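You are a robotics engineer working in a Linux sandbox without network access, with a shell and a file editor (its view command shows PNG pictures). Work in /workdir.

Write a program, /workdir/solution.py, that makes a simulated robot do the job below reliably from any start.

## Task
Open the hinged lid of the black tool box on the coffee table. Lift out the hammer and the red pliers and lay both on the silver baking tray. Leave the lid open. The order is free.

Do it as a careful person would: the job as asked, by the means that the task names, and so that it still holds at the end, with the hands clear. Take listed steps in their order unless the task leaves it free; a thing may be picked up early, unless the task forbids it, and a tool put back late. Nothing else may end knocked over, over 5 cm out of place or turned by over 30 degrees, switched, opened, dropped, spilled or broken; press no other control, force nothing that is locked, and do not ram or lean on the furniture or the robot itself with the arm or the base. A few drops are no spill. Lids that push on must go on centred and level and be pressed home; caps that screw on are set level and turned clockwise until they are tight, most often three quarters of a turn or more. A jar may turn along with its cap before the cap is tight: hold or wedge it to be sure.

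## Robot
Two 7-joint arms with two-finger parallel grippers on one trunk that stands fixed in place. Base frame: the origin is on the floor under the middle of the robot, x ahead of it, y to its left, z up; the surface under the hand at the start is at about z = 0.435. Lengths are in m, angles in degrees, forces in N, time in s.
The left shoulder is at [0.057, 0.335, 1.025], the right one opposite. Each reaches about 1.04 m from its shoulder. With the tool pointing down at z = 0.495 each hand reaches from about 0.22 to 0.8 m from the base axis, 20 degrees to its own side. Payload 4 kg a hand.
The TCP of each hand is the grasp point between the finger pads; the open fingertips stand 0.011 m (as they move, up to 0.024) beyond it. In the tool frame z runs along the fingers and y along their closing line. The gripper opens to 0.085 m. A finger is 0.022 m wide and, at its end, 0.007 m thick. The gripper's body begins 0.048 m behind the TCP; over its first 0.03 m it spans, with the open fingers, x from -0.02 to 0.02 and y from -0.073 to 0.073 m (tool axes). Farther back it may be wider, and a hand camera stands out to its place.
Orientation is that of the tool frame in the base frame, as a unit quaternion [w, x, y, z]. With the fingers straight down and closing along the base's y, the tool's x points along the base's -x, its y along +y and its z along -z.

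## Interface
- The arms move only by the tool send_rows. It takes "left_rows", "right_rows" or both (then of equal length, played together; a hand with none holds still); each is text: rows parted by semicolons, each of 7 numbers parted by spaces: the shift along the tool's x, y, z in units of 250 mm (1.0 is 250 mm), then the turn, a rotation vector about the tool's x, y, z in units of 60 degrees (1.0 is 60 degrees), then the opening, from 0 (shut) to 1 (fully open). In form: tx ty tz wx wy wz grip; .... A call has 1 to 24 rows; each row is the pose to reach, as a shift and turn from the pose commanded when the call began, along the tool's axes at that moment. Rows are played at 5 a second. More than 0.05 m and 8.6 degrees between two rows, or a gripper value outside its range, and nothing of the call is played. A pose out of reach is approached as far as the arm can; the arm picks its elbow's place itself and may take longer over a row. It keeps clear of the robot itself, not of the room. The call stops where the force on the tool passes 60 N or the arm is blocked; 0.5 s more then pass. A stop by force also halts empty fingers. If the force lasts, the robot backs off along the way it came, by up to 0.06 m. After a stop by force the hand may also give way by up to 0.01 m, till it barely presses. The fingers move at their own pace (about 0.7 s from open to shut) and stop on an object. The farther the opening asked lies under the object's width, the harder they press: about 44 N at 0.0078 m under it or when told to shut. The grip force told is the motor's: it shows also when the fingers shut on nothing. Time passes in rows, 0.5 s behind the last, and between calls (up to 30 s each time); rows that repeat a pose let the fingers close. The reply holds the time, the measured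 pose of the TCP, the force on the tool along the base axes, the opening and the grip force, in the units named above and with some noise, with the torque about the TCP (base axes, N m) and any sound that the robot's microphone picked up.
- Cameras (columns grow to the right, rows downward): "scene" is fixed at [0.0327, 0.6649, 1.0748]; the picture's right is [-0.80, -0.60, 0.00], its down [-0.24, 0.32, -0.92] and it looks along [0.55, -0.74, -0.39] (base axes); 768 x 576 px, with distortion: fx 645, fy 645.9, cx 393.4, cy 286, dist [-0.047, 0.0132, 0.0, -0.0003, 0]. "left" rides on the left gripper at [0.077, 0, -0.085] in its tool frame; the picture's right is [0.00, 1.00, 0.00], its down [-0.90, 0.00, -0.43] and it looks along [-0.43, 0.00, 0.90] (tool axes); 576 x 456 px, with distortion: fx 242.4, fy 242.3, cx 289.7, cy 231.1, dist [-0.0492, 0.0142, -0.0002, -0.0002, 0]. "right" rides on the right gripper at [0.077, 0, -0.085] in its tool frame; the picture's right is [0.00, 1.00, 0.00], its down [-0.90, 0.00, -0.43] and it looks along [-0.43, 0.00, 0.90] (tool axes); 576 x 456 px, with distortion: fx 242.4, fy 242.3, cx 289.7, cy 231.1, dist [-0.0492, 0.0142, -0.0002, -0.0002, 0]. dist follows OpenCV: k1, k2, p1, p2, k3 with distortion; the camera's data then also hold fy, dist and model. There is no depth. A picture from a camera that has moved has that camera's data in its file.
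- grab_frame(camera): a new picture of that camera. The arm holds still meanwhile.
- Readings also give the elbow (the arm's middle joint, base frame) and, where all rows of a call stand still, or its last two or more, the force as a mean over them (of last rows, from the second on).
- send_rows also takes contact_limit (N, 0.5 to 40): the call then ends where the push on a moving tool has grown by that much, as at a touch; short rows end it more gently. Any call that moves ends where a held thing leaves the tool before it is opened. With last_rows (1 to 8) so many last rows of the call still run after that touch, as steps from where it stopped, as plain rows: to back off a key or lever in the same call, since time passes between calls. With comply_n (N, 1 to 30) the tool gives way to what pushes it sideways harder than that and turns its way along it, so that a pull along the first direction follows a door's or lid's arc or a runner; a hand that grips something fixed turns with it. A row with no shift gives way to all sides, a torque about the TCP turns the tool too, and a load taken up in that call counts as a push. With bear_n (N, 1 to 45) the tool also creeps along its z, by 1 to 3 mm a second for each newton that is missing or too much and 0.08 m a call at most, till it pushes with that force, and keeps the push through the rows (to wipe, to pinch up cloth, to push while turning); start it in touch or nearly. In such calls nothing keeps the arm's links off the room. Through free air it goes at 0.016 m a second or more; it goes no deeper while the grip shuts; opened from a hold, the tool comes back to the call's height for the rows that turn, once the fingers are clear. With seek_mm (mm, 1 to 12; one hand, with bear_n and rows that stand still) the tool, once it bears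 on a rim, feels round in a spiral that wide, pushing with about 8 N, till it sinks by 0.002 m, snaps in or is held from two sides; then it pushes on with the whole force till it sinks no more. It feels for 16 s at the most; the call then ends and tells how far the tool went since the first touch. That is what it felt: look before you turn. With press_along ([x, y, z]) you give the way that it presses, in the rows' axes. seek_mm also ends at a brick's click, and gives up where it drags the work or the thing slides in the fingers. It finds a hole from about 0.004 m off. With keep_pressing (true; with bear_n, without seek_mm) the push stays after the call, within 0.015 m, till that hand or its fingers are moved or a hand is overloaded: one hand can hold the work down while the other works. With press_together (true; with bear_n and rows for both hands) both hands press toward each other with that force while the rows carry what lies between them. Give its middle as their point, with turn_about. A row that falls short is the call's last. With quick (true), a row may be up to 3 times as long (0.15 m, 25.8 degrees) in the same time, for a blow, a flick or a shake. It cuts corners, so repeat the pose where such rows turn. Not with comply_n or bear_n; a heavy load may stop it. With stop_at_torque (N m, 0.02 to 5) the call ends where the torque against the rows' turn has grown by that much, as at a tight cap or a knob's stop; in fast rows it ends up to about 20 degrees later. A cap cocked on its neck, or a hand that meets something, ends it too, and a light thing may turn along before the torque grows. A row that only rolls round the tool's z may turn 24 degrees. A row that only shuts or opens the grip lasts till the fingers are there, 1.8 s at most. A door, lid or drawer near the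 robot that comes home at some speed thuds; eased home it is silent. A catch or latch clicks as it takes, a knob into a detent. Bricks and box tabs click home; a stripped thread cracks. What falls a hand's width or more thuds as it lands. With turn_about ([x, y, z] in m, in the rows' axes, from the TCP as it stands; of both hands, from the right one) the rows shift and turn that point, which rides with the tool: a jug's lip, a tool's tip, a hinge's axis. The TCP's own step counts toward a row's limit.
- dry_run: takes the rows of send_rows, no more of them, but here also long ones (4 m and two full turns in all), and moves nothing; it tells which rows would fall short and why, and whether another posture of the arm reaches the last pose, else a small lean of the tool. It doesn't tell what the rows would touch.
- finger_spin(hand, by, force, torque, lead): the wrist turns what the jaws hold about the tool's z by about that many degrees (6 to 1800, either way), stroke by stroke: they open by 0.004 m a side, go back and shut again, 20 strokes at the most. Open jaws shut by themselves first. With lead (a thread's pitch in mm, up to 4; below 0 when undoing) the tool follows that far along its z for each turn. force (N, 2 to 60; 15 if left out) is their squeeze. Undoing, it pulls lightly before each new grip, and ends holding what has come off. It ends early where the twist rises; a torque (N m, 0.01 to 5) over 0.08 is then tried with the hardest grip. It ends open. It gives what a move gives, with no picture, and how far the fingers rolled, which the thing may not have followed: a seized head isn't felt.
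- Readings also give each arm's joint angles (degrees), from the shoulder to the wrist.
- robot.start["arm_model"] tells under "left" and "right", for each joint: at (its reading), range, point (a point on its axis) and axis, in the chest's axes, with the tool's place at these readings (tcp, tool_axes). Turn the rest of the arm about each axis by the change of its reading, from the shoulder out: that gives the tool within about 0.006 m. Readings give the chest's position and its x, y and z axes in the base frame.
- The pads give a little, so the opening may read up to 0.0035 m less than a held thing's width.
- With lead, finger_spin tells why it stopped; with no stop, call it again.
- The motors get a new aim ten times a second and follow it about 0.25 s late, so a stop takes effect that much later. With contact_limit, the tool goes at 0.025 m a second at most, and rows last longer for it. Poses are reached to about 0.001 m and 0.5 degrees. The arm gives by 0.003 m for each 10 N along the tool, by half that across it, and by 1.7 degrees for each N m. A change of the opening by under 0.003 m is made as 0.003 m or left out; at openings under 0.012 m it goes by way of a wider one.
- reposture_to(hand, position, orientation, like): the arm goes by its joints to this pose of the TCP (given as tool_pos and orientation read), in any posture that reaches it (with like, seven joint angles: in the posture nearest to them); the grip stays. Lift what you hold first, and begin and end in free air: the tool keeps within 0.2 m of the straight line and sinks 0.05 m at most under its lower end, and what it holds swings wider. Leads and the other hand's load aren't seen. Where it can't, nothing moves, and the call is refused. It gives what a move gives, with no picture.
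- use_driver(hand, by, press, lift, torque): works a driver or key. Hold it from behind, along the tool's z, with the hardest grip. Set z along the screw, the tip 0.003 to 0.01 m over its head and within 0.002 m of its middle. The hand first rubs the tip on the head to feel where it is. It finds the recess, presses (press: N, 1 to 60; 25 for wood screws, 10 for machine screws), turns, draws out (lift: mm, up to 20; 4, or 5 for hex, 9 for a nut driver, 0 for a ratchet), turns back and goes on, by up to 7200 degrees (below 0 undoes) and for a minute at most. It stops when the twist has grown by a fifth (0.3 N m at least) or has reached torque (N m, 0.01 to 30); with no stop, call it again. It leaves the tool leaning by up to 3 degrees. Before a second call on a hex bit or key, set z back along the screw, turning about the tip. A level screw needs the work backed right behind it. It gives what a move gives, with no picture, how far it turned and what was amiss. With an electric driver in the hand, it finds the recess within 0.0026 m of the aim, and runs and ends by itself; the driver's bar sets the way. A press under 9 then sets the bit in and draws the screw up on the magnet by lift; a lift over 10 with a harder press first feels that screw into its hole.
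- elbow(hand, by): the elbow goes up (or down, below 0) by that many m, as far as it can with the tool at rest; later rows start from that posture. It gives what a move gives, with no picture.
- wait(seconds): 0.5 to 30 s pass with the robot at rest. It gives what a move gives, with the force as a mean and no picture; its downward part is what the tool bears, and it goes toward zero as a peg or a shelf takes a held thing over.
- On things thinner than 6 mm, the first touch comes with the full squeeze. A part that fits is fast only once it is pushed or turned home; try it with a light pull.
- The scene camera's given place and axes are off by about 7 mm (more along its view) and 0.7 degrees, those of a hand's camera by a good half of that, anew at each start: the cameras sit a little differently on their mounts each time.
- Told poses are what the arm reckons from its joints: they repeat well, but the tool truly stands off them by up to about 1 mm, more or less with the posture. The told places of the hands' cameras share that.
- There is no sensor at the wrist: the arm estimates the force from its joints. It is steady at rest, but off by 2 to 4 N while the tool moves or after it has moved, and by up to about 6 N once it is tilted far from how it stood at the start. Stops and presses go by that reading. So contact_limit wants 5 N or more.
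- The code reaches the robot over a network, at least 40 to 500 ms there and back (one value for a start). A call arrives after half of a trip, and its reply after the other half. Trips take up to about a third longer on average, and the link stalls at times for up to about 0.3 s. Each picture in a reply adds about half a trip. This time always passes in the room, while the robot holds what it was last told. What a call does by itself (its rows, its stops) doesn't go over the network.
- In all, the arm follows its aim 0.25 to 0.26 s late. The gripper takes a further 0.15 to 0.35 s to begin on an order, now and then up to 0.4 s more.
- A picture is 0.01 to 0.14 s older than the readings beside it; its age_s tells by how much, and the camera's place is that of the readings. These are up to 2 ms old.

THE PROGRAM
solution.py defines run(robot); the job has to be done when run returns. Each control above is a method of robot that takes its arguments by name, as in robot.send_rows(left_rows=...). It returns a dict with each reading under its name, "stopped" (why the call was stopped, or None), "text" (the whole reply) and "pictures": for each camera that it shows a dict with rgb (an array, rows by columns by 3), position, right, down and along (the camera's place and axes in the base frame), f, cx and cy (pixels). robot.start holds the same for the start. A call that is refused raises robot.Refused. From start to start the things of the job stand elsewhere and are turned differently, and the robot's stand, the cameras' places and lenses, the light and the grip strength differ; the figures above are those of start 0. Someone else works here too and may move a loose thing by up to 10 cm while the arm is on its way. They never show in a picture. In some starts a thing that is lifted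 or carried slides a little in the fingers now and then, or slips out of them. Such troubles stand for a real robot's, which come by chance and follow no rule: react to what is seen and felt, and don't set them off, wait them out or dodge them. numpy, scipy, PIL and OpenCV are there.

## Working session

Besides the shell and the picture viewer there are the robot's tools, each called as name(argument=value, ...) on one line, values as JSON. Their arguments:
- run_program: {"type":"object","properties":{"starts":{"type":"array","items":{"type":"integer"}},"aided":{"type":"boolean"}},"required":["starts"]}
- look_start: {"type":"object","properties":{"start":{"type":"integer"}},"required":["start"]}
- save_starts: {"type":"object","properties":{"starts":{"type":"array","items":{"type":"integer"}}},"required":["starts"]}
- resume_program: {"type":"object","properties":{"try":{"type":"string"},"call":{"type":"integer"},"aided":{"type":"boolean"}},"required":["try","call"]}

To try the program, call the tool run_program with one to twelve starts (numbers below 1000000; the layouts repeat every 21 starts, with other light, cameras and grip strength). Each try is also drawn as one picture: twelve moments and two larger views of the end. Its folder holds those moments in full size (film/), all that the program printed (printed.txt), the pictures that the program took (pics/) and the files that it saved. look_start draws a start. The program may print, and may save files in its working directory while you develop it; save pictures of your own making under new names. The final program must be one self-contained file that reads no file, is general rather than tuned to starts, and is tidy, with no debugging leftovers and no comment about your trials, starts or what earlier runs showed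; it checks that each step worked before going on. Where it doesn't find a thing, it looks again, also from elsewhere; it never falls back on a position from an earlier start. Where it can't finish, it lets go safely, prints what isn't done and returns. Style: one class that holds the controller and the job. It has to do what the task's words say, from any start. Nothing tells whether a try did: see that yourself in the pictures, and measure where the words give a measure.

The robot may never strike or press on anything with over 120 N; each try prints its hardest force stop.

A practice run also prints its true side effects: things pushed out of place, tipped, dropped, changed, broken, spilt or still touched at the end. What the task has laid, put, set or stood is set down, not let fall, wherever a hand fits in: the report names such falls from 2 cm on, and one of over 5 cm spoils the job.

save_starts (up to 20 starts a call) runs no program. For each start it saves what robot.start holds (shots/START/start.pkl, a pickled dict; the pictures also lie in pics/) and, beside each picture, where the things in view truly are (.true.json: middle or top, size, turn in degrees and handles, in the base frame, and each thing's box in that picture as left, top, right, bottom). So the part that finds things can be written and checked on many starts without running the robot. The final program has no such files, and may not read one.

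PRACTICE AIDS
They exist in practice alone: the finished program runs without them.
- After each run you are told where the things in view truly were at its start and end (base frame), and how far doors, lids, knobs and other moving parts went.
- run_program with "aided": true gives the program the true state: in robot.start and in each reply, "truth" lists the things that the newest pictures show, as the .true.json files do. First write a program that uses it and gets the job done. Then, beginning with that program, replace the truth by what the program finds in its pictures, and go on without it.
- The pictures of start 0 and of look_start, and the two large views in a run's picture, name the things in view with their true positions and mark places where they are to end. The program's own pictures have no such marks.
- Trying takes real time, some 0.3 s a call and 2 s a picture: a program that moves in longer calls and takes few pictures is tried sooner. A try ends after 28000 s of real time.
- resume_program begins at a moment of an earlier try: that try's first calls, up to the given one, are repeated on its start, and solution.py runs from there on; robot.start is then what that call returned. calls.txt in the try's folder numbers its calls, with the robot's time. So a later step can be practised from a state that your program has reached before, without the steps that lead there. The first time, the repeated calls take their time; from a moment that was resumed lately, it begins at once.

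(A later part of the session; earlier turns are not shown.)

run_program(starts=[106,107,109,111,112,114,118,119,120,123,125,126], aided=true)

```text
start 106: the program ran to its end; ended at 408 s after 171 calls; force stops 0; side effects: none; picture: runs/028_start106/film.png
truly, at the start (base frame, m): tool box lid middle [0.572, 0.111, 0.602], turned to -0.0 degrees (shut 0.0, open 105.0); baking tray middle [0.384, -0.149, 0.444], turned -2.0 degrees
truly, at the end (base frame, m): tool box lid middle [0.567, -0.065, 0.652], turned to 105.0 degrees (shut 0.0, open 105.0); hammer middle [0.397, -0.182, 0.455], turned -177.0 degrees; baking tray middle [0.384, -0.149, 0.444], turned -2.0 degrees; pliers middle [0.318, -0.091, 0.447], turned 179.0 degrees
truly, parts that move: tool box lid turns from 0 (shut) to 105 (open) degrees: -0 at the start, -0 to 105 on the way, 105 at the end
[ 0.574  0.109 -2.   ] 105.0
stayed box [0. 0. 0.]
down 292.8 left [0.5783, 0.1077, 0.4684] F [-1.5, 1.0, 1.8] T [-0.03, -0.38, 0.05] gap 0.016 [ 0.0009  0.0003 -0.0007] stopped in row 10 (left hand): the force on the tool changed by as muc
carried 294.1 left [0.5787, 0.1074, 0.4689] F [-1.2, 0.5, 2.4] T [0.0, -0.37, 0.05] gap 0.0283 True 
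choose left 0.03 0.01 [7.0, 44.0, -30.0, 81.0, 23.0, 61.0, 138.0]
spot box [ 0.574  0.109 -2.   ] 105.0
spot pliers [ 0.5737  0.129  -2.    ] (1, [0.437, 0.456])
choose left 1.57 1.5 [6.0, 42.0, -30.0, 87.0, 30.0, 50.0, 143.0]
spot pliers [ 0.5737  0.129  -2.    ] (1, [0.437, 0.456])
stayed pliers [0. 0. 0.]
at pliers 320.9 left [0.5769, 0.1116, 0.4721] F [-0.7, 0.5, 3.4] T [0.09, -0.17, 0.16] gap 0.0283 [-0.0005 -0.0002  0.0078] stopped in row 3 (left hand): the force on the tool changed by as much
spot pliers [  0.6126   0.0987 -22.    ] (2, [0.437, 0.457])
stayed pliers [  0.0389  -0.0304 -20.    ]
shut 320.9 left [0.5769, 0.1116, 0.4721] F [-0.7, 0.5, 3.4] T [0.09, -0.17, 0.16] gap 0.0283 0.0 
choose left 0.02 0.01 [7.0, 44.0, -30.0, 81.0, 23.0, 61.0, 138.0]
spot box [ 0.574  0.109 -2.   ] 105.0
spot pliers [  0.6126   0.0987 -22.    ] (1, [0.437, 0.456])
choose left 1.95 1.8 [6.0, 42.0, -30.0, 88.0, -150.0, -40.0, -18.0]
spot pliers [  0.6126   0.0987 -22.    ] (1, [0.437, 0.456])
stayed pliers [0. 0. 0.]
at pliers 356.8 left [0.6075, 0.0829, 0.4651] F [-1.9, 0.8, -0.6] T [-0.14, -0.38, 0.19] gap 0.0275 [0.0001 0.0001 0.0001] stopped in row 6 (left hand): the force on the tool changed by as much
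spot pliers [  0.6126   0.0987 -22.    ] (1, [0.437, 0.456])
stayed pliers [0. 0. 0.]
shut 358.3 left [0.6077, 0.0829, 0.4656] F [-1.9, 0.9, 0.5] T [-0.15, -0.43, 0.18] gap 0.0172 30.6 
spot tray [ 0.384 -0.149 -2.   ] (0, [0.435, 0.453])
stayed tray [0. 0. 0.]
down 383.4 left [0.317, -0.1184, 0.4661] F [0.0, 0.4, -0.7] T [-0.05, -0.13, 0.18] gap 0.0172 [ 0.0009 -0.0001  0.0011] stopped in row 9 (left hand): the force on the tool changed by as much
carried 384.8 left [0.317, -0.1192, 0.4667] F [-0.1, -0.6, 1.1] T [0.02, -0.24, 0.06] gap 0.0279 True 
choose left 0.11 0.04 [36.0, 52.0, -45.0, 74.0, -144.0, -69.0, -83.0]
spot tray [ 0.384 -0.149 -2.   ] (0, [0.435, 0.453])
spot hammer [ 0.364 -0.181  4.   ] (32, [0.432, 0.629])
spot pliers [ 0.3178 -0.1    -1.    ] (1, [0.437, 0.456])
choose left 0.24 0.0 [-73.0, 39.0, -75.0, 99.0, -141.0, -73.0, -11.0]
choose right 0.21 0.0 [-20.0, 18.0, 10.0, 101.0, -4.0, 61.0, -148.0]
Done.

start 107: the program ran to its end; ended at 362 s after 154 calls; force stops 0; side effects: none; picture: runs/028_start107/film.png
truly, at the start (base frame, m): tool box lid middle [0.57, 0.065, 0.602], turned to -0.0 degrees (shut 0.0, open 105.0); baking tray middle [0.736, -0.235, 0.444], turned -9.0 degrees
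truly, at the end (base frame, m): tool box lid middle [0.565, -0.112, 0.652], turned to 105.0 degrees (shut 0.0, open 105.0); hammer middle [0.728, -0.278, 0.455], turned 171.0 degrees; baking tray middle [0.736, -0.235, 0.444], turned -9.0 degrees; pliers middle [0.742, -0.184, 0.447], turned 171.0 degrees
truly, parts that move: tool box lid turns from 0 (shut) to 105 (open) degrees: -0 at the start, -0 to 105 on the way, 105 at the end
.47])
choose right 0.25 0.17 [22.0, 59.0, -45.0, 57.0, -142.0, -77.0, -59.0]
spot box [ 0.571  0.062 -2.   ] 105.0
spot pliers [ 0.5727  0.121  -2.    ] (1, [0.437, 0.456])
choose left 2.49 2.4 [18.0, 47.0, -30.0, 80.0, -136.0, -66.0, -51.0]
choose right 0.23 0.0 [-73.0, 39.0, -75.0, 99.0, -141.0, -73.0, -11.0]
spot pliers [ 0.5727  0.121  -2.    ] (1, [0.437, 0.456])
stayed pliers [0. 0. 0.]
at pliers 242.2 left [0.5752, 0.0972, 0.4682] F [-0.6, 0.4, 2.7] T [-0.29, -0.02, 0.12] gap 0.028 [-0.0002 -0.0002 -0.0009] stopped in row 6 (left hand): the force on the tool changed by as much
spot pliers [ 0.5727  0.121  -2.    ] (1, [0.437, 0.456])
stayed pliers [0. 0. 0.]
shut 243.8 left [0.5754, 0.0978, 0.4692] F [-0.4, 1.3, 1.7] T [-0.02, -0.15, 0.02] gap 0.0164 23.5 
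spot box [ 0.571  0.062 -2.   ] 105.0
stayed box [0. 0. 0.]
down 251.9 left [0.5744, 0.0601, 0.4691] F [0.7, -0.3, -1.6] T [-0.29, 0.07, 0.27] gap 0.0164 [-0.     -0.0003 -0.    ] stopped in row 10 (left hand): the force on the tool changed by as muc
carried 253.1 left [0.5743, 0.0603, 0.4691] F [0.5, 0.0, -0.2] T [-0.28, -0.01, 0.18] gap 0.0276 True 
choose left 0.17 0.01 [13.0, 46.0, -30.0, 77.0, 24.0, 63.0, 134.0]
spot box [ 0.571  0.062 -2.   ] 105.0
spot pliers [ 0.5707  0.082  -2.    ] (1, [0.437, 0.456])
choose right 2.48 1.62 [22.0, 54.0, -30.0, 60.0, 21.0, 65.0, -56.0]
choose left 0.29 0.0 [-74.0, 39.0, -75.0, 100.0, -141.0, -73.0, -11.0]
spot pliers [ 0.5707  0.082  -2.    ] (1, [0.437, 0.456])
stayed pliers [0. 0. 0.]
at pliers 309.1 right [0.5781, 0.0611, 0.4647] F [-0.4, -2.0, 6.2] T [0.02, 0.13, 0.1] gap 0.028 [ 0.0005  0.0001 -0.0009] 
spot pliers [ 0.5707  0.082  -2.    ] (1, [0.437, 0.456])
stayed pliers [0. 0. 0.]
shut 310.7 right [0.5787, 0.0627, 0.4645] F [-0.1, 0.1, 6.2] T [0.21, 0.13, 0.14] gap 0.0164 23.5 
spot tray [ 0.736 -0.235 -9.   ] (0, [0.435, 0.453])
stayed tray [0. 0. 0.]
down 336.2 right [0.7457, -0.2128, 0.4649] F [0.9, 1.0, 1.4] T [0.04, 0.36, 0.06] gap 0.0164 [-0.0016 -0.0005 -0.0007] stopped in row 10 (right hand): the force on the tool changed by as mu
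carried 337.8 right [0.7448, -0.2128, 0.4649] F [0.0, 0.5, 0.9] T [0.09, 0.18, 0.03] gap 0.0284 True 
choose right 0.42 0.04 [-1.0, 60.0, -30.0, 46.0, -154.0, -79.0, -20.0]
spot tray [ 0.736 -0.235 -9.   ] (0, [0.435, 0.453])
spot hammer [ 0.728 -0.278 -9.   ] (0, [0.439, 0.47])
spot pliers [ 0.7406 -0.1929 -9.    ] (1, [0.437, 0.456])
choose right 0.21 0.0 [-73.0, 39.0, -75.0, 99.0, -141.0, -73.0, -11.0]
Done.

start 109: the program ran to its end; ended at 483 s after 177 calls; force stops 0; side effects: none; picture: runs/028_start109/film.png
truly, at the start (base frame, m): tool box lid middle [0.694, 0.061, 0.602], turned to -0.0 degrees (shut 0.0, open 105.0); baking tray middle [0.611, -0.248, 0.444], turned -167.0 degrees
truly, at the end (base frame, m): tool box lid middle [0.695, -0.122, 0.652], turned to 105.0 degrees (shut 0.0, open 105.0); hammer middle [0.62, -0.292, 0.455], turned -167.0 degrees; baking tray middle [0.611, -0.248, 0.444], turned -167.0 degrees; pliers middle [0.565, -0.205, 0.447], turned -166.0 degrees
truly, parts that move: tool box lid turns from 0 (shut) to 105 (open) degrees: -0 at the start, -0 to 105 on the way, 105 at the end
02 [16.0, 63.0, -30.0, 39.0, 27.0, 82.0, 146.0]
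spot box [ 0.698  0.052 -1.   ] 105.0
spot hammer [ 0.62  -0.292 13.   ] (0, [0.439, 0.47])
spot pliers [0.6922 0.107  1.    ] (1, [0.437, 0.456])
choose left 3.26 3.02 [17.0, 52.0, -30.0, 73.0, -120.0, -58.0, 122.0]
spot pliers [0.6922 0.107  1.    ] (1, [0.437, 0.456])
stayed pliers [0. 0. 0.]
at pliers 351.1 left [0.6904, 0.0842, 0.4692] F [-0.5, -0.7, 4.4] T [0.19, 0.11, -0.05] gap 0.0284 [ 0.0006 -0.0006 -0.0009] 
spot pliers [0.6922 0.107  1.    ] (1, [0.437, 0.456])
stayed pliers [0. 0. 0.]
shut 353.0 left [0.6908, 0.0863, 0.4695] F [-2.1, 1.5, 5.1] T [0.37, -0.02, 0.01] gap 0.0165 22.7 
spot box [ 0.698  0.052 -1.   ] 105.0
stayed box [0. 0. 0.]
down 363.9 left [0.6302, 0.0536, 0.4693] F [0.9, 0.2, 0.1] T [0.08, 0.45, -0.07] gap 0.0165 [-0.0001  0.0006 -0.0008] stopped in row 11 (left hand): the force on the tool changed by as muc
carried 365.3 left [0.6303, 0.0535, 0.4694] F [1.5, 0.0, -0.1] T [0.09, 0.42, -0.09] gap 0.0277 True 
choose left 0.56 0.02 [16.0, 63.0, -30.0, 39.0, 27.0, 82.0, 146.0]
spot box [ 0.698  0.052 -1.   ] 105.0
spot hammer [ 0.62  -0.292 13.   ] (0, [0.439, 0.47])
spot pliers [ 0.6338  0.075  -1.    ] (1, [0.437, 0.456])
choose right 1.61 1.21 [25.0, 54.0, -30.0, 62.0, -139.0, -59.0, 111.0]
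choose left 0.29 0.0 [-73.0, 39.0, -75.0, 100.0, -141.0, -73.0, -11.0]
spot pliers [ 0.6338  0.075  -1.    ] (1, [0.437, 0.456])
stayed pliers [0. 0. 0.]
at pliers 418.7 right [0.6341, 0.0573, 0.4654] F [0.9, 0.8, -0.2] T [-0.16, 0.09, 0.19] gap 0.0277 [-0.0003  0.0005 -0.001 ] stopped in row 6 (right hand): the force on the tool changed by as muc
spot pliers [ 0.6338  0.075  -1.    ] (1, [0.437, 0.456])
stayed pliers [0. 0. 0.]
shut 420.9 right [0.6343, 0.0574, 0.4658] F [1.4, 1.5, 0.1] T [-0.12, 0.03, 0.14] gap 0.0165 22.7 
spot tray [ 0.611 -0.248 13.   ] (0, [0.435, 0.453])
stayed tray [0. 0. 0.]
down 447.3 right [0.5714, -0.2293, 0.4664] F [0.2, -0.3, 0.2] T [0.07, 0.02, 0.27] gap 0.0168 [-0.0003  0.0003 -0.    ] stopped in row 9 (right hand): the force on the tool changed by as muc
carried 449.1 right [0.5714, -0.2293, 0.4664] F [0.2, 0.3, 0.1] T [-0.02, 0.01, 0.25] gap 0.0277 True 
choose right 0.2 0.04 [-8.0, 44.0, -30.0, 82.0, 23.0, 61.0, 153.0]
spot tray [ 0.611 -0.248 13.   ] (0, [0.435, 0.453])
spot hammer [ 0.62  -0.292 13.   ] (0, [0.439, 0.47])
spot pliers [ 0.5672 -0.2137 14.    ] (1, [0.437, 0.456])
choose right 0.29 0.0 [-73.0, 39.0, -75.0, 99.0, -141.0, -73.0, -11.0]
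Done.

start 111: the program ran to its end; ended at 391 s after 159 calls; force stops 0; side effects: none; picture: runs/028_start111/film.png
truly, at the start (base frame, m): tool box lid middle [0.645, 0.111, 0.602], turned to -0.0 degrees (shut 0.0, open 105.0); baking tray middle [0.736, -0.205, 0.444], turned -13.0 degrees
truly, at the end (base frame, m): tool box lid middle [0.641, -0.065, 0.652], turned to 105.0 degrees (shut 0.0, open 105.0); hammer middle [0.725, -0.247, 0.455], turned 167.0 degrees; baking tray middle [0.736, -0.205, 0.444], turned -13.0 degrees; pliers middle [0.774, -0.15, 0.447], turned -162.0 degrees
truly, parts that move: tool box lid turns from 0 (shut) to 105 (open) degrees: -0 at the start, -0 to 105 on the way, 105 at the end
39.0, -75.0, 99.0, -141.0, -73.0, -11.0]
spot box [ 0.648  0.11  -2.   ] 105.0
spot hammer [  0.725  -0.247 -13.   ] (0, [0.439, 0.47])
spot pliers [ 0.6497  0.168  -2.    ] (1, [0.437, 0.456])
choose left 3.2 2.48 [12.0, 52.0, -30.0, 68.0, -135.0, -69.0, 140.0]
spot pliers [ 0.6497  0.168  -2.    ] (1, [0.437, 0.456])
stayed pliers [0. 0. 0.]
at pliers 284.2 left [0.6511, 0.1446, 0.469] F [0.4, -0.4, 0.4] T [-0.02, 0.11, -0.02] gap 0.0275 [-0.0013  0.0002 -0.0001] stopped in row 6 (left hand): the force on the tool changed by as much
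spot pliers [ 0.6497  0.168  -2.    ] (1, [0.437, 0.456])
stayed pliers [0. 0. 0.]
shut 285.5 left [0.652, 0.1457, 0.4699] F [0.5, 1.7, 1.8] T [0.04, 0.12, 0.05] gap 0.0164 21.9 
spot box [ 0.648  0.11  -2.   ] 105.0
stayed box [0. 0. 0.]
down 294.8 left [0.586, 0.1106, 0.4701] F [0.5, -0.4, -1.3] T [-0.02, -0.06, 0.06] gap 0.0164 [-0.0005 -0.0001  0.001 ] stopped in row 9 (left hand): the force on the tool changed by as much
carried 296.0 left [0.5861, 0.1106, 0.4701] F [0.8, -0.3, -0.9] T [0.0, -0.04, 0.04] gap 0.0281 True 
choose left 0.15 0.02 [8.0, 52.0, -30.0, 63.0, 25.0, 70.0, 144.0]
spot box [ 0.648  0.11  -2.   ] 105.0
spot hammer [  0.725  -0.247 -13.   ] (0, [0.439, 0.47])
spot pliers [0.584 0.133 0.   ] (1, [0.437, 0.456])
choose right 2.28 1.98 [34.0, 52.0, -30.0, 70.0, -126.0, -56.0, 92.0]
choose left 0.29 0.0 [-73.0, 39.0, -75.0, 100.0, -141.0, -73.0, -11.0]
spot pliers [0.584 0.133 0.   ] (1, [0.437, 0.456])
stayed pliers [0. 0. 0.]
at pliers 344.2 right [0.5824, 0.1154, 0.4663] F [-2.5, -2.1, 5.6] T [-0.05, -0.01, 0.23] gap 0.0288 [ 0.0006  0.0002 -0.0004] 
spot pliers [0.584 0.133 0.   ] (1, [0.437, 0.456])
stayed pliers [0. 0. 0.]
shut 345.7 right [0.5827, 0.1147, 0.4664] F [-2.6, -3.5, 5.6] T [0.0, -0.02, 0.21] gap 0.0164 21.9 
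spot tray [  0.736  -0.205 -13.   ] (0, [0.435, 0.453])
stayed tray [0. 0. 0.]
down 370.2 right [0.7793, -0.1867, 0.4665] F [-0.2, -2.0, 0.5] T [0.2, 0.07, 0.17] gap 0.0167 [ 0.0006  0.0002 -0.0002] stopped in row 11 (right hand): the force on the tool changed by as mu
carried 371.4 right [0.7783, -0.1867, 0.4666] F [0.1, -1.9, 0.0] T [0.19, 0.08, 0.19] gap 0.0275 True 
choose right 0.47 0.05 [2.0, 61.0, -30.0, 44.0, -154.0, -80.0, -22.0]
spot tray [  0.736  -0.205 -13.   ] (0, [0.435, 0.453])
spot hammer [  0.725  -0.247 -13.   ] (0, [0.439, 0.47])
spot pliers [ 0.7768 -0.1586 18.    ] (1, [0.437, 0.456])
choose right 0.21 0.0 [-73.0, 39.0, -75.0, 99.0, -141.0, -73.0, -11.0]
Done.

start 112: the program ran to its end; ended at 473 s after 180 calls; force stops 0; side effects: none; picture: runs/028_start112/film.png
truly, at the start (base frame, m): tool box lid middle [0.57, 0.166, 0.602], turned to -0.0 degrees (shut 0.0, open 105.0); baking tray middle [0.497, -0.185, 0.444], turned -72.0 degrees
truly, at the end (base frame, m): tool box lid middle [0.57, -0.013, 0.652], turned to 105.0 degrees (shut 0.0, open 105.0); hammer middle [0.455, -0.2, 0.455], turned -72.0 degrees; baking tray middle [0.497, -0.185, 0.444], turned -72.0 degrees; pliers middle [0.521, -0.187, 0.447], turned -49.0 degrees
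truly, parts that move: tool box lid turns from 0 (shut) to 105 (open) degrees: -0 at the start, -0 to 105 on the way, 105 at the end
] gap 0.0281 True 
choose left 0.03 0.02 [1.0, 42.0, -30.0, 86.0, 23.0, 59.0, 143.0]
spot box [ 0.574  0.162 -1.   ] 105.0
spot hammer [  0.455  -0.2   107.   ] (0, [0.439, 0.47])
spot pliers [0.51  0.184 0.   ] (1, [0.437, 0.456])
choose right 0.76 0.46 [40.0, 53.0, -30.0, 65.0, 43.0, 61.0, -84.0]
choose left 0.29 0.0 [-73.0, 39.0, -75.0, 100.0, -141.0, -73.0, -11.0]
spot pliers [0.51  0.184 0.   ] (1, [0.437, 0.456])
stayed pliers [0. 0. 0.]
at pliers 363.6 right [0.5128, 0.1668, 0.466] F [-0.2, -0.5, 3.4] T [-0.19, -0.17, 0.15] gap 0.0281 [ 0.0019  0.001  -0.0004] 
spot pliers [0.51  0.184 0.   ] (1, [0.437, 0.456])
stayed pliers [0. 0. 0.]
shut 365.2 right [0.5129, 0.1665, 0.4661] F [-1.6, -3.2, 3.7] T [0.09, -0.41, 0.19] gap 0.0164 40.4 
carried 367.4 right [0.5119, 0.1658, 0.5004] F [-1.5, -0.3, -2.5] T [0.03, -0.54, -0.02] gap 0.0 False stopped in row 8 (right hand): the held thing left the tool; the comma
choose left 0.33 0.2 [1.0, 42.0, -30.0, 86.0, 23.0, 59.0, 143.0]
choose right 0.19 0.0 [-20.0, 18.0, 10.0, 101.0, -4.0, 61.0, -148.0]
spot box [ 0.574  0.162 -1.   ] 105.0
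spot hammer [  0.455  -0.2   107.   ] (0, [0.439, 0.47])
spot pliers [0.5065 0.178  3.    ] (1, [0.437, 0.456])
choose right 0.64 0.46 [39.0, 52.0, -30.0, 68.0, 43.0, 59.0, -82.0]
choose left 0.29 0.0 [-73.0, 39.0, -75.0, 100.0, -141.0, -73.0, -11.0]
spot pliers [0.5065 0.178  3.    ] (1, [0.437, 0.456])
stayed pliers [0. 0. 0.]
at pliers 419.8 right [0.5078, 0.1593, 0.4658] F [-0.7, 1.1, -0.7] T [-0.28, -0.32, 0.14] gap 0.0281 [-0.0005 -0.0006 -0.0006] stopped in row 6 (right hand): the force on the tool changed by as muc
spot pliers [0.5065 0.178  3.    ] (1, [0.437, 0.456])
stayed pliers [0. 0. 0.]
shut 421.6 right [0.5082, 0.1596, 0.4663] F [1.7, 0.0, -2.0] T [0.09, -0.09, 0.15] gap 0.0168 41.1 
spot tray [  0.497  -0.185 -72.   ] (0, [0.435, 0.453])
stayed tray [0. 0. 0.]
down 447.4 right [0.5571, -0.164, 0.4671] F [0.4, -1.9, -2.3] T [0.13, -0.1, -0.09] gap 0.0168 [0.0002 0.0006 0.0007] stopped in row 10 (right hand): the force on the tool changed by as mu
carried 448.7 right [0.5569, -0.1645, 0.4675] F [0.5, -0.2, -0.1] T [0.1, 0.19, -0.06] gap 0.0285 True 
choose right 0.12 0.04 [-1.0, 33.0, -30.0, 102.0, 21.0, 50.0, 142.0]
spot tray [  0.497  -0.185 -72.   ] (0, [0.435, 0.453])
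spot hammer [  0.455  -0.2   108.   ] (0, [0.439, 0.47])
spot pliers [  0.5278  -0.1811 131.    ] (1, [0.437, 0.456])
choose right 0.29 0.0 [-73.0, 39.0, -75.0, 99.0, -141.0, -73.0, -11.0]
Done.

start 114: the program ran to its end; ended at 349 s after 152 calls; force stops 0; side effects: none; picture: runs/028_start114/film.png
truly, at the start (base frame, m): tool box lid middle [0.467, 0.111, 0.602], turned to -0.0 degrees (shut 0.0, open 105.0); baking tray middle [0.555, -0.169, 0.444], turned 2.0 degrees
truly, at the end (base frame, m): tool box lid middle [0.468, -0.066, 0.652], turned to 105.0 degrees (shut 0.0, open 105.0); hammer middle [0.558, -0.213, 0.455], turned -179.0 degrees; baking tray middle [0.555, -0.169, 0.444], turned 2.0 degrees; pliers middle [0.59, -0.13, 0.447], turned -178.0 degrees
truly, parts that move: tool box lid turns from 0 (shut) to 105 (open) degrees: -0 at the start, -0 to 105 on the way, 105 at the end
9.0, 24.0, 67.0, 115.0]
spot box [ 0.471  0.109 -1.   ] 105.0
spot pliers [ 0.4708  0.167  -1.    ] (1, [0.437, 0.456])
choose left 2.37 2.0 [12.0, 44.0, -30.0, 84.0, -153.0, -73.0, -42.0]
choose right 0.29 0.0 [-73.0, 39.0, -75.0, 100.0, -141.0, -73.0, -11.0]
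spot pliers [ 0.4708  0.167  -1.    ] (1, [0.437, 0.456])
stayed pliers [0. 0. 0.]
at pliers 237.4 left [0.4813, 0.1437, 0.4674] F [0.3, 0.8, 1.0] T [-0.05, 0.04, 0.15] gap 0.0283 [-0.0003 -0.0003 -0.0007] stopped in row 6 (left hand): the force on the tool changed by as much
spot pliers [ 0.4708  0.167  -1.    ] (1, [0.437, 0.456])
stayed pliers [0. 0. 0.]
shut 239.2 left [0.4814, 0.1445, 0.4681] F [0.5, 2.2, 1.8] T [0.1, -0.01, 0.12] gap 0.0164 42.0 
spot box [ 0.471  0.109 -1.   ] 105.0
stayed box [0. 0. 0.]
down 249.6 left [0.5479, 0.1066, 0.4681] F [-0.6, 0.3, -1.9] T [-0.13, -0.24, 0.23] gap 0.0164 [ 0.0008 -0.0003 -0.    ] stopped in row 10 (left hand): the force on the tool changed by as muc
carried 251.1 left [0.5481, 0.1067, 0.4681] F [-0.7, 0.4, 0.2] T [-0.09, -0.25, 0.22] gap 0.0283 True 
choose left 0.13 0.05 [1.0, 38.0, -45.0, 100.0, -148.0, -55.0, -59.0]
spot box [ 0.471  0.109 -1.   ] 105.0
spot pliers [0.537 0.129 0.   ] (1, [0.437, 0.456])
choose right 1.79 1.27 [27.0, 55.0, -30.0, 59.0, 21.0, 65.0, -59.0]
choose left 0.21 0.0 [-74.0, 39.0, -75.0, 100.0, -141.0, -73.0, -11.0]
spot pliers [0.537 0.129 0.   ] (1, [0.437, 0.456])
stayed pliers [0. 0. 0.]
at pliers 291.8 right [0.545, 0.1083, 0.4638] F [0.9, -2.5, 2.3] T [0.37, 0.21, -0.04] gap 0.0283 [ 0.0004  0.0001 -0.0018] stopped in row 6 (right hand): the force on the tool changed by as muc
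spot pliers [0.537 0.129 0.   ] (1, [0.437, 0.456])
stayed pliers [0. 0. 0.]
shut 293.4 right [0.545, 0.1085, 0.4639] F [0.4, -1.8, 1.6] T [0.34, 0.17, 0.02] gap 0.0164 41.7 
spot tray [ 0.555 -0.169  2.   ] (0, [0.435, 0.453])
stayed tray [0. 0. 0.]
down 320.2 right [0.5974, -0.1576, 0.464] F [0.6, -0.1, -1.5] T [0.06, 0.07, 0.02] gap 0.0164 [ 0.0002  0.0007 -0.0016] stopped in row 10 (right hand): the force on the tool changed by as mu
carried 321.5 right [0.5979, -0.1576, 0.4641] F [0.7, 0.5, -0.3] T [-0.01, 0.05, 0.11] gap 0.0279 True 
choose right 0.19 0.05 [1.0, 40.0, -30.0, 90.0, 22.0, 56.0, 143.0]
spot tray [ 0.555 -0.169  2.   ] (0, [0.435, 0.453])
spot hammer [ 0.558 -0.213  1.   ] (0, [0.439, 0.47])
spot pliers [ 0.5903 -0.139   2.    ] (1, [0.437, 0.456])
choose right 0.29 0.0 [-73.0, 39.0, -75.0, 100.0, -141.0, -73.0, -11.0]
Done.

start 118: the program ran to its end; ended at 746 s after 290 calls; force stops 0; side effects: none; picture: runs/028_start118/film.png
truly, at the start (base frame, m): tool box lid middle [0.718, 0.161, 0.602], turned to -0.0 degrees (shut 0.0, open 105.0); baking tray middle [0.617, -0.183, 0.444], turned 177.0 degrees
truly, at the end (base frame, m): tool box lid middle [0.719, -0.021, 0.652], turned to 105.0 degrees (shut 0.0, open 105.0); hammer middle [0.72, 0.154, 0.455], turned 179.0 degrees; baking tray middle [0.617, -0.183, 0.444], turned 177.0 degrees; pliers middle [0.719, 0.222, 0.447], turned 180.0 degrees
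truly, parts that move: tool box lid turns from 0 (shut) to 105 (open) degrees: -0 at the start, -0 to 105 on the way, 105 at the end
. 0. 0.]
at hammer 613.8 left [0.6257, 0.154, 0.4602] F [0.4, -1.8, -1.5] T [0.19, 0.21, 0.11] gap 0.0484 [ 0.0007 -0.0007 -0.0002] stopped in row 6 (left hand): the force on the tool changed by as much
spot hammer [ 0.72   0.153 -1.   ] (0, [0.439, 0.47])
stayed hammer [0. 0. 0.]
shut 615.2 left [0.6269, 0.1542, 0.4626] F [0.2, -0.6, -0.4] T [-0.03, 0.13, -0.15] gap 0.024 20.5 
spot box [0.72  0.154 0.   ] 105.0
stayed box [0. 0. 0.]
down 622.0 left [0.6252, 0.1345, 0.4629] F [0.4, -1.1, -5.3] T [0.16, 0.21, 0.08] gap 0.024 [0.0002 0.0005 0.0025] stopped in row 9 (left hand): the force on the tool changed by as much
carried 623.4 left [0.6243, 0.1346, 0.463] F [1.1, -0.6, -2.2] T [0.09, 0.33, 0.05] gap 0.0484 True 
choose left 0.41 0.04 [6.0, 61.0, -30.0, 45.0, 26.0, 79.0, 153.0]
spot box [0.72  0.154 0.   ] 105.0
spot pliers [0.719 0.213 0.   ] (1, [0.437, 0.456])
spot hammer [0.718 0.135 0.   ] (0, [0.439, 0.47])
choose left 2.35 1.23 [-5.0, 49.0, -45.0, 81.0, -140.0, -56.0, 132.0]
choose left 2.35 1.23 [2.0, 45.0, -30.0, 81.0, 26.0, 51.0, -38.0]
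choose left 2.47 1.16 [2.0, 45.0, -30.0, 81.0, 26.0, 51.0, -38.0]
choose left 2.47 1.16 [-5.0, 49.0, -45.0, 81.0, -140.0, -56.0, 132.0]
choose left 1.59 1.26 [3.0, 50.0, -30.0, 68.0, 21.0, 65.0, -31.0]
spot hammer [0.718 0.135 0.   ] (0, [0.439, 0.47])
stayed hammer [0. 0. 0.]
at hammer 699.9 left [0.6226, 0.1376, 0.4618] F [-0.9, -1.9, -1.1] T [0.21, 0.01, 0.08] gap 0.0484 [-0.0004  0.0011 -0.0008] stopped in row 6 (left hand): the force on the tool changed by as much
spot hammer [0.718 0.135 0.   ] (0, [0.439, 0.47])
stayed hammer [0. 0. 0.]
shut 701.3 left [0.6235, 0.1367, 0.4638] F [-2.0, -1.4, 3.0] T [0.19, -0.04, -0.07] gap 0.0244 20.4 
spot box [0.72  0.154 0.   ] 105.0
stayed box [0. 0. 0.]
down 708.1 left [0.6256, 0.1557, 0.4639] F [-1.0, -1.5, -1.8] T [0.2, 0.11, 0.1] gap 0.0244 [0.0006 0.0002 0.0013] stopped in row 9 (left hand): the force on the tool changed by as much
carried 709.3 left [0.6257, 0.1557, 0.464] F [-0.4, -1.8, -0.9] T [0.21, 0.16, 0.05] gap 0.048 True 
choose left 0.4 0.04 [6.0, 61.0, -30.0, 45.0, 26.0, 79.0, 153.0]
spot box [0.72  0.154 0.   ] 105.0
spot pliers [0.719 0.213 0.   ] (1, [0.437, 0.456])
spot hammer [ 0.72   0.154 -1.   ] (0, [0.439, 0.47])
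choose left 0.29 0.0 [-73.0, 39.0, -75.0, 99.0, -141.0, -73.0, -11.0]
choose right 0.24 0.0 [-20.0, 18.0, 10.0, 101.0, -4.0, 61.0, -148.0]
Not done: the hammer could not be laid on the tray; the pliers could not be laid on the tray.

start 119: the program ran to its end; ended at 558 s after 216 calls; force stops 0; side effects: none; picture: runs/028_start119/film.png
truly, at the start (base frame, m): tool box lid middle [0.696, 0.161, 0.602], turned to -0.0 degrees (shut 0.0, open 105.0); baking tray middle [0.676, -0.155, 0.444], turned -176.0 degrees
truly, at the end (base frame, m): tool box lid middle [0.691, -0.016, 0.652], turned to 105.0 degrees (shut 0.0, open 105.0); hammer middle [0.676, -0.185, 0.455], turned 169.0 degrees; baking tray middle [0.676, -0.155, 0.444], turned -176.0 degrees; pliers middle [0.71, -0.1, 0.447], turned -176.0 degrees
truly, parts that move: tool box lid turns from 0 (shut) to 105 (open) degrees: -0 at the start, -0 to 105 on the way, 105 at the end
59 -2.   ] 105.0
spot hammer [  0.676  -0.185 -11.   ] (0, [0.439, 0.47])
spot pliers [ 0.6987  0.217  -2.    ] (1, [0.437, 0.456])
choose left 4.27 3.67 [5.0, 50.0, -30.0, 74.0, -128.0, -58.0, 140.0]
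spot pliers [ 0.6987  0.217  -2.    ] (1, [0.437, 0.456])
stayed pliers [0. 0. 0.]
at pliers 433.7 left [0.6982, 0.1937, 0.4688] F [-1.1, -0.9, 0.2] T [0.13, -0.05, 0.12] gap 0.0283 [ 0.     -0.0004 -0.001 ] stopped in row 6 (left hand): the force on the tool changed by as much
spot pliers [ 0.6987  0.217  -2.    ] (1, [0.437, 0.456])
stayed pliers [0. 0. 0.]
shut 435.3 left [0.6989, 0.1946, 0.4697] F [-1.1, 1.8, 2.9] T [0.11, -0.09, 0.12] gap 0.0164 29.5 
spot box [ 0.698  0.159 -2.   ] 105.0
stayed box [0. 0. 0.]
down 445.4 left [0.6338, 0.1603, 0.4696] F [-0.9, -0.5, 0.9] T [0.02, 0.06, 0.25] gap 0.0164 [ 0.0005 -0.0001 -0.0002] stopped in row 9 (left hand): the force on the tool changed by as much
carried 446.7 left [0.6339, 0.1603, 0.4697] F [-0.5, -0.7, 1.0] T [0.06, 0.04, 0.27] gap 0.0275 True 
choose left 0.15 0.02 [4.0, 57.0, -30.0, 53.0, 26.0, 75.0, 151.0]
spot box [ 0.698  0.159 -2.   ] 105.0
spot hammer [  0.676  -0.185 -11.   ] (0, [0.439, 0.47])
spot pliers [0.634 0.183 0.   ] (1, [0.437, 0.456])
choose right 3.88 2.39 [38.0, 62.0, -30.0, 48.0, -129.0, -64.0, 103.0]
choose left 0.29 0.0 [-73.0, 39.0, -75.0, 100.0, -141.0, -73.0, -11.0]
spot pliers [0.634 0.183 0.   ] (1, [0.437, 0.456])
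stayed pliers [0. 0. 0.]
at pliers 499.9 right [0.6306, 0.1648, 0.4664] F [2.5, 0.9, 1.2] T [-0.1, 0.45, -0.19] gap 0.0279 [-0.0012 -0.0004 -0.0003] stopped in row 6 (right hand): the force on the tool changed by as muc
spot pliers [0.634 0.183 0.   ] (1, [0.437, 0.456])
stayed pliers [0. 0. 0.]
shut 501.5 right [0.631, 0.1649, 0.4669] F [0.9, 0.5, 1.4] T [0.08, 0.35, -0.14] gap 0.0172 29.6 
spot tray [ 0.676 -0.155  4.   ] (0, [0.435, 0.453])
stayed tray [0. 0. 0.]
down 528.4 right [0.7088, -0.1257, 0.4672] F [1.3, 0.9, 0.3] T [-0.09, 0.14, -0.05] gap 0.0172 [ 0.002  -0.0002  0.0005] stopped in row 10 (right hand): the force on the tool changed by as mu
carried 530.4 right [0.709, -0.1257, 0.4674] F [1.5, -0.1, 2.0] T [-0.03, 0.02, -0.09] gap 0.0279 True 
choose right 0.16 0.04 [4.0, 54.0, -30.0, 60.0, 25.0, 72.0, 149.0]
spot tray [ 0.676 -0.155  4.   ] (0, [0.435, 0.453])
spot hammer [  0.676  -0.185 -11.   ] (0, [0.439, 0.47])
spot pliers [ 0.7106 -0.109   4.    ] (1, [0.437, 0.456])
choose right 0.29 0.0 [-73.0, 39.0, -75.0, 99.0, -141.0, -73.0, -11.0]
Done.

start 120: the program ran to its end; ended at 887 s after 394 calls; force stops 0; side effects: none; picture: runs/028_start120/film.png
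truly, at the start (base frame, m): tool box lid middle [0.706, 0.161, 0.602], turned to -0.0 degrees (shut 0.0, open 105.0); baking tray middle [0.662, -0.143, 0.444], turned -173.0 degrees
truly, at the end (base frame, m): tool box lid middle [0.706, -0.021, 0.652], turned to 105.0 degrees (shut 0.0, open 105.0); hammer middle [0.697, -0.178, 0.455], turned -170.0 degrees; baking tray middle [0.687, -0.133, 0.444], turned -170.0 degrees; pliers middle [0.669, -0.082, 0.447], turned -143.0 degrees
truly, parts that move: tool box lid turns from 0 (shut) to 105 (open) degrees: -0 at the start, -0 to 105 on the way, 105 at the end
.03, 0.0] gap 0.0282 True 
choose left 0.28 0.02 [5.0, 59.0, -30.0, 49.0, 26.0, 77.0, 152.0]
spot box [ 0.709  0.154 -1.   ] 105.0
spot hammer [ 0.697 -0.178 10.   ] (0, [0.439, 0.47])
spot pliers [0.641 0.178 0.   ] (1, [0.437, 0.456])
choose right 4.07 2.65 [37.0, 62.0, -30.0, 48.0, -129.0, -64.0, 104.0]
choose left 0.29 0.0 [-73.0, 39.0, -75.0, 99.0, -141.0, -73.0, -11.0]
spot pliers [0.641 0.178 0.   ] (1, [0.437, 0.456])
stayed pliers [0. 0. 0.]
at pliers 789.2 right [0.6388, 0.1608, 0.466] F [2.4, -2.5, 2.3] T [0.24, 0.87, 0.26] gap 0.0275 [-0.      0.0006 -0.0007] stopped in row 6 (right hand): the force on the tool changed by as muc
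spot pliers [0.641 0.178 0.   ] (1, [0.437, 0.456])
stayed pliers [0. 0. 0.]
shut 790.5 right [0.639, 0.1606, 0.4662] F [1.2, -2.6, 3.4] T [-0.07, 0.67, 0.32] gap 0.0166 19.3 
carried 792.1 right [0.6389, 0.1599, 0.4954] F [2.4, -2.2, 1.0] T [0.25, 0.7, 0.16] gap 0.0 False stopped in row 7 (right hand): the held thing left the tool; the comma
choose left 0.46 0.23 [5.0, 59.0, -30.0, 49.0, -154.0, -77.0, -28.0]
choose right 0.24 0.0 [-73.0, 39.0, -75.0, 99.0, -141.0, -73.0, -11.0]
spot box [ 0.709  0.154 -1.   ] 105.0
spot pliers [0.6393 0.175  2.    ] (1, [0.437, 0.456])
choose right 3.91 2.58 [37.0, 61.0, -30.0, 50.0, -129.0, -62.0, 105.0]
choose left 0.21 0.0 [-73.0, 39.0, -75.0, 99.0, -141.0, -73.0, -11.0]
spot pliers [0.6393 0.175  2.    ] (1, [0.437, 0.456])
stayed pliers [0. 0. 0.]
at pliers 833.7 right [0.6377, 0.1561, 0.4661] F [0.4, -1.4, 2.7] T [0.28, 0.4, 0.27] gap 0.0282 [-0.     -0.0011 -0.0006] stopped in row 6 (right hand): the force on the tool changed by as muc
spot pliers [0.6393 0.175  2.    ] (1, [0.437, 0.456])
stayed pliers [0. 0. 0.]
shut 835.2 right [0.6379, 0.1563, 0.4666] F [1.3, -1.9, 1.9] T [0.37, 0.27, 0.31] gap 0.0166 19.5 
spot tray [ 0.687 -0.133 10.   ] (0, [0.435, 0.453])
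stayed tray [0. 0. 0.]
down 859.5 right [0.6843, -0.1218, 0.4673] F [3.5, -2.1, 2.5] T [0.29, 0.86, 0.47] gap 0.0166 [ 0.0016 -0.0005  0.0006] stopped in row 10 (right hand): the force on the tool changed by as mu
carried 860.5 right [0.6827, -0.1221, 0.4672] F [2.9, -2.0, 2.4] T [0.13, 0.77, 0.53] gap 0.0282 True 
choose right 0.16 0.04 [7.0, 56.0, -30.0, 54.0, 26.0, 75.0, 149.0]
spot tray [ 0.687 -0.133 10.   ] (0, [0.435, 0.453])
spot hammer [ 0.697 -0.178 10.   ] (0, [0.439, 0.47])
spot pliers [ 0.6744 -0.0892 37.    ] (1, [0.437, 0.456])
choose right 0.29 0.0 [-73.0, 39.0, -75.0, 99.0, -141.0, -73.0, -11.0]
Done.

start 123: the program ran to its end; ended at 454 s after 158 calls; force stops 0; side effects: none; picture: runs/028_start123/film.png
truly, at the start (base frame, m): tool box lid middle [0.652, 0.111, 0.602], turned to -0.0 degrees (shut 0.0, open 105.0); baking tray middle [0.638, -0.194, 0.444], turned -164.0 degrees
truly, at the end (base frame, m): tool box lid middle [0.647, -0.064, 0.652], turned to 105.0 degrees (shut 0.0, open 105.0); hammer middle [0.65, -0.237, 0.455], turned -164.0 degrees; baking tray middle [0.638, -0.194, 0.444], turned -164.0 degrees; pliers middle [0.623, -0.142, 0.447], turned -162.0 degrees
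truly, parts that move: tool box lid turns from 0 (shut) to 105 (open) degrees: -0 at the start, -0 to 105 on the way, 105 at the end
 105.0
spot hammer [ 0.65  -0.237 16.   ] (0, [0.439, 0.47])
spot pliers [ 0.6547  0.17   -2.    ] (1, [0.437, 0.456])
choose left 2.92 2.19 [12.0, 52.0, -30.0, 67.0, -135.0, -69.0, 141.0]
spot pliers [ 0.6547  0.17   -2.    ] (1, [0.437, 0.456])
stayed pliers [0. 0. 0.]
at pliers 323.9 left [0.6567, 0.1458, 0.4685] F [0.8, 0.1, 0.1] T [-0.14, 0.12, 0.06] gap 0.0279 [-0.0007 -0.0006 -0.0006] stopped in row 6 (left hand): the force on the tool changed by as much
spot pliers [ 0.6547  0.17   -2.    ] (1, [0.437, 0.456])
stayed pliers [0. 0. 0.]
shut 325.8 left [0.6573, 0.1464, 0.4689] F [1.6, -0.2, 0.1] T [0.05, -0.04, 0.07] gap 0.0165 42.5 
spot box [ 0.653  0.111 -2.   ] 105.0
stayed box [0. 0. 0.]
down 336.6 left [0.5917, 0.1116, 0.4692] F [-0.7, -1.3, 0.1] T [0.2, -0.03, 0.16] gap 0.0165 [ 0.0002 -0.0001  0.0001] stopped in row 9 (left hand): the force on the tool changed by as much
carried 338.0 left [0.5918, 0.1115, 0.4692] F [-0.2, -1.8, 0.0] T [0.23, -0.09, 0.16] gap 0.0285 True 
choose left 0.15 0.02 [8.0, 53.0, -30.0, 62.0, 25.0, 71.0, 144.0]
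spot box [ 0.653  0.111 -2.   ] 105.0
spot hammer [ 0.65  -0.237 16.   ] (0, [0.439, 0.47])
spot pliers [ 0.5897  0.134  -2.    ] (1, [0.437, 0.456])
choose right 1.74 1.27 [33.0, 55.0, -30.0, 60.0, -138.0, -62.0, 104.0]
choose left 0.29 0.0 [-73.0, 39.0, -75.0, 99.0, -141.0, -73.0, -11.0]
spot pliers [ 0.5897  0.134  -2.    ] (1, [0.437, 0.456])
stayed pliers [0. 0. 0.]
at pliers 394.1 right [0.5899, 0.1156, 0.4651] F [1.9, -0.3, 1.9] T [0.09, 0.33, -0.01] gap 0.0279 [-0.     -0.0002 -0.0013] stopped in row 6 (right hand): the force on the tool changed by as muc
spot pliers [ 0.5897  0.134  -2.    ] (1, [0.437, 0.456])
stayed pliers [0. 0. 0.]
shut 396.3 right [0.5901, 0.1157, 0.4654] F [1.5, 0.3, 2.7] T [-0.03, 0.32, -0.03] gap 0.0165 43.4 
spot tray [ 0.638 -0.194 16.   ] (0, [0.435, 0.453])
stayed tray [0. 0. 0.]
down 423.4 right [0.6316, -0.1672, 0.4661] F [2.1, 0.7, -1.1] T [-0.13, 0.32, 0.0] gap 0.0168 [ 0.0001  0.0008 -0.0003] stopped in row 10 (right hand): the force on the tool changed by as mu
carried 424.6 right [0.6319, -0.1671, 0.4664] F [1.3, 0.7, 1.4] T [-0.09, 0.18, 0.02] gap 0.0285 True 
choose right 0.17 0.03 [-1.0, 48.0, -30.0, 73.0, 24.0, 65.0, 150.0]
spot tray [ 0.638 -0.194 16.   ] (0, [0.435, 0.453])
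spot hammer [ 0.65  -0.237 16.   ] (0, [0.439, 0.47])
spot pliers [ 0.6258 -0.1506 18.    ] (1, [0.437, 0.456])
choose right 0.29 0.0 [-73.0, 39.0, -75.0, 99.0, -141.0, -73.0, -11.0]
Done.

start 125: the program ran to its end; ended at 417 s after 168 calls; force stops 0; side effects: none; picture: runs/028_start125/film.png
truly, at the start (base frame, m): tool box lid middle [0.424, 0.061, 0.602], turned to -0.0 degrees (shut 0.0, open 105.0); baking tray middle [0.402, -0.23, 0.444], turned 7.0 degrees
truly, at the end (base frame, m): tool box lid middle [0.423, -0.118, 0.652], turned to 105.0 degrees (shut 0.0, open 105.0); hammer middle [0.407, -0.274, 0.455], turned -173.0 degrees; baking tray middle [0.402, -0.23, 0.444], turned 7.0 degrees; pliers middle [0.395, -0.187, 0.447], turned -165.0 degrees
truly, parts that move: tool box lid turns from 0 (shut) to 105 (open) degrees: -0 at the start, -0 to 105 on the way, 105 at the end
0.427  0.057 -1.   ] 105.0
stayed box [0. 0. 0.]
down 268.8 left [0.5033, 0.0553, 0.4681] F [-0.6, -2.2, -0.6] T [0.24, -0.19, 0.04] gap 0.016 [ 0.0002  0.0004 -0.    ] stopped in row 10 (left hand): the force on the tool changed by as muc
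carried 271.0 left [0.5031, 0.0541, 0.467] F [0.2, -0.8, 2.4] T [-0.02, -0.08, 0.02] gap 0.0279 True 
choose left 0.08 0.05 [18.0, 33.0, -30.0, 102.0, 21.0, 50.0, 123.0]
spot box [ 0.427  0.057 -1.   ] 105.0
spot pliers [0.493 0.077 0.   ] (1, [0.437, 0.456])
choose right 2.02 1.42 [18.0, 57.0, -45.0, 63.0, -152.0, -74.0, -62.0]
choose left 0.29 0.0 [-73.0, 39.0, -75.0, 100.0, -141.0, -73.0, -11.0]
spot pliers [0.493 0.077 0.   ] (1, [0.437, 0.456])
stayed pliers [0. 0. 0.]
at pliers 316.8 right [0.5051, 0.0585, 0.4655] F [-2.0, 0.3, 2.5] T [0.1, -0.38, -0.12] gap 0.0276 [ 0.0006  0.0011 -0.0002] stopped in row 6 (right hand): the force on the tool changed by as muc
spot pliers [ 0.4151  0.0675 52.    ] (1, [0.437, 0.456])
stayed pliers [-7.79e-02 -9.50e-03  5.20e+01]
shut 316.8 right [0.5051, 0.0585, 0.4655] F [-2.0, 0.3, 2.5] T [0.1, -0.38, -0.12] gap 0.0276 0.0 
choose right 0.12 0.05 [24.0, 46.0, -45.0, 85.0, -145.0, -63.0, -76.0]
spot box [ 0.427  0.057 -1.   ] 105.0
spot pliers [ 0.4151  0.0675 52.    ] (1, [0.437, 0.456])
choose right 2.32 1.73 [27.0, 45.0, -30.0, 80.0, 19.0, 61.0, -14.0]
spot pliers [ 0.4151  0.0675 52.    ] (1, [0.437, 0.456])
stayed pliers [0. 0. 0.]
at pliers 356.5 right [0.4353, 0.061, 0.4644] F [-1.7, -1.3, 0.3] T [0.25, -0.19, -0.05] gap 0.0276 [ 0.0003 -0.0008  0.0001] stopped in row 6 (right hand): the force on the tool changed by as muc
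spot pliers [ 0.4151  0.0675 52.    ] (1, [0.437, 0.456])
stayed pliers [0. 0. 0.]
shut 358.8 right [0.4355, 0.0613, 0.4646] F [-1.5, -0.5, 0.4] T [0.22, -0.19, -0.08] gap 0.0164 31.3 
spot tray [ 0.402 -0.23   7.   ] (0, [0.435, 0.453])
stayed tray [0. 0. 0.]
down 386.6 right [0.4089, -0.217, 0.4654] F [-1.5, -1.3, -1.4] T [0.14, -0.26, 0.08] gap 0.0164 [0.0005 0.0013 0.0011] stopped in row 9 (right hand): the force on the tool changed by as muc
carried 388.1 right [0.4088, -0.2177, 0.4661] F [-2.2, -1.6, 0.2] T [0.29, -0.34, 0.08] gap 0.0279 True 
choose right 0.19 0.07 [-6.0, 22.0, -30.0, 121.0, 17.0, 41.0, 145.0]
spot tray [ 0.402 -0.23   7.   ] (0, [0.435, 0.453])
spot hammer [ 0.407 -0.274  7.   ] (0, [0.439, 0.47])
spot pliers [ 0.3973 -0.1957 15.    ] (1, [0.437, 0.456])
choose right 0.28 0.0 [-73.0, 39.0, -75.0, 99.0, -141.0, -73.0, -11.0]
Done.

start 126: the program ran to its end; ended at 334 s after 154 calls; force stops 0; side effects: none; picture: runs/028_start126/film.png
truly, at the start (base frame, m): tool box lid middle [0.406, 0.061, 0.602], turned to -0.0 degrees (shut 0.0, open 105.0); baking tray middle [0.59, -0.287, 0.444], turned -3.0 degrees
truly, at the end (base frame, m): tool box lid middle [0.404, -0.117, 0.652], turned to 105.0 degrees (shut 0.0, open 105.0); hammer middle [0.587, -0.331, 0.455], turned 177.0 degrees; baking tray middle [0.59, -0.287, 0.444], turned -3.0 degrees; pliers middle [0.626, -0.236, 0.447], turned 178.0 degrees
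truly, parts that move: tool box lid turns from 0 (shut) to 105 (open) degrees: -0 at the start, -0 to 105 on the way, 105 at the end
145.0, -62.0, -78.0]
spot box [ 0.408  0.058 -1.   ] 105.0
spot pliers [ 0.4078  0.116  -1.    ] (1, [0.437, 0.456])
choose left 0.93 0.54 [19.0, 41.0, -30.0, 90.0, 24.0, 71.0, 130.0]
choose right 0.23 0.0 [-73.0, 39.0, -75.0, 99.0, -141.0, -73.0, -11.0]
spot pliers [ 0.4078  0.116  -1.    ] (1, [0.437, 0.456])
stayed pliers [0. 0. 0.]
at pliers 246.2 left [0.4191, 0.0931, 0.4675] F [-0.9, 1.0, 2.7] T [-0.28, -0.12, -0.02] gap 0.028 [ 0.0005  0.0001 -0.0006] stopped in row 6 (left hand): the force on the tool changed by as much
spot pliers [ 0.4078  0.116  -1.    ] (1, [0.437, 0.456])
stayed pliers [0. 0. 0.]
shut 247.7 left [0.4191, 0.094, 0.4679] F [-0.7, 3.1, 2.2] T [-0.26, -0.19, 0.01] gap 0.0161 23.3 
spot box [ 0.408  0.058 -1.   ] 105.0
stayed box [0. 0. 0.]
down 255.6 left [0.4205, 0.0569, 0.4681] F [-0.2, 2.5, 0.6] T [-0.58, -0.09, 0.08] gap 0.0161 [ 0.0014 -0.0001 -0.    ] stopped in row 9 (left hand): the force on the tool changed by as much
carried 257.5 left [0.4195, 0.0574, 0.4678] F [0.9, 2.3, 3.8] T [-0.56, -0.19, 0.03] gap 0.0283 True 
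choose left 0.04 0.02 [19.0, 31.0, -30.0, 105.0, 20.0, 49.0, 121.0]
spot box [ 0.408  0.058 -1.   ] 105.0
spot pliers [0.409 0.079 0.   ] (1, [0.437, 0.456])
choose right 0.15 0.0 [23.0, 48.0, -45.0, 83.0, -145.0, -64.0, -81.0]
choose left 0.28 0.0 [-73.0, 39.0, -75.0, 99.0, -141.0, -73.0, -11.0]
spot pliers [0.409 0.079 0.   ] (1, [0.437, 0.456])
stayed pliers [0. 0. 0.]
at pliers 295.5 right [0.418, 0.0623, 0.4628] F [-0.5, -0.1, -0.2] T [0.09, -0.11, 0.14] gap 0.028 [ 0.001   0.0008 -0.0001] stopped in row 6 (right hand): the force on the tool changed by as muc
spot pliers [0.409 0.079 0.   ] (1, [0.437, 0.456])
stayed pliers [0. 0. 0.]
shut 297.0 right [0.4181, 0.0622, 0.4633] F [0.8, -0.4, 0.1] T [0.1, 0.18, 0.06] gap 0.0164 23.6 
spot tray [ 0.59  -0.287 -3.   ] (0, [0.435, 0.453])
stayed tray [0. 0. 0.]
down 321.0 right [0.6338, -0.2616, 0.4633] F [-0.1, -0.5, -1.2] T [0.1, -0.02, 0.05] gap 0.0168 [-0.0006  0.0002  0.0004] stopped in row 9 (right hand): the force on the tool changed by as muc
carried 322.2 right [0.6342, -0.2619, 0.4635] F [0.9, -1.2, -0.9] T [0.13, 0.0, 0.08] gap 0.0283 True 
choose right 0.1 0.04 [-21.0, 45.0, -45.0, 87.0, -145.0, -62.0, -33.0]
spot tray [ 0.59  -0.287 -3.   ] (0, [0.435, 0.453])
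spot hammer [ 0.587 -0.331 -3.   ] (0, [0.439, 0.47])
spot pliers [ 0.6257 -0.245  -2.    ] (1, [0.437, 0.456])
choose right 0.19 0.0 [-73.0, 39.0, -75.0, 99.0, -141.0, -73.0, -11.0]
Done.
```

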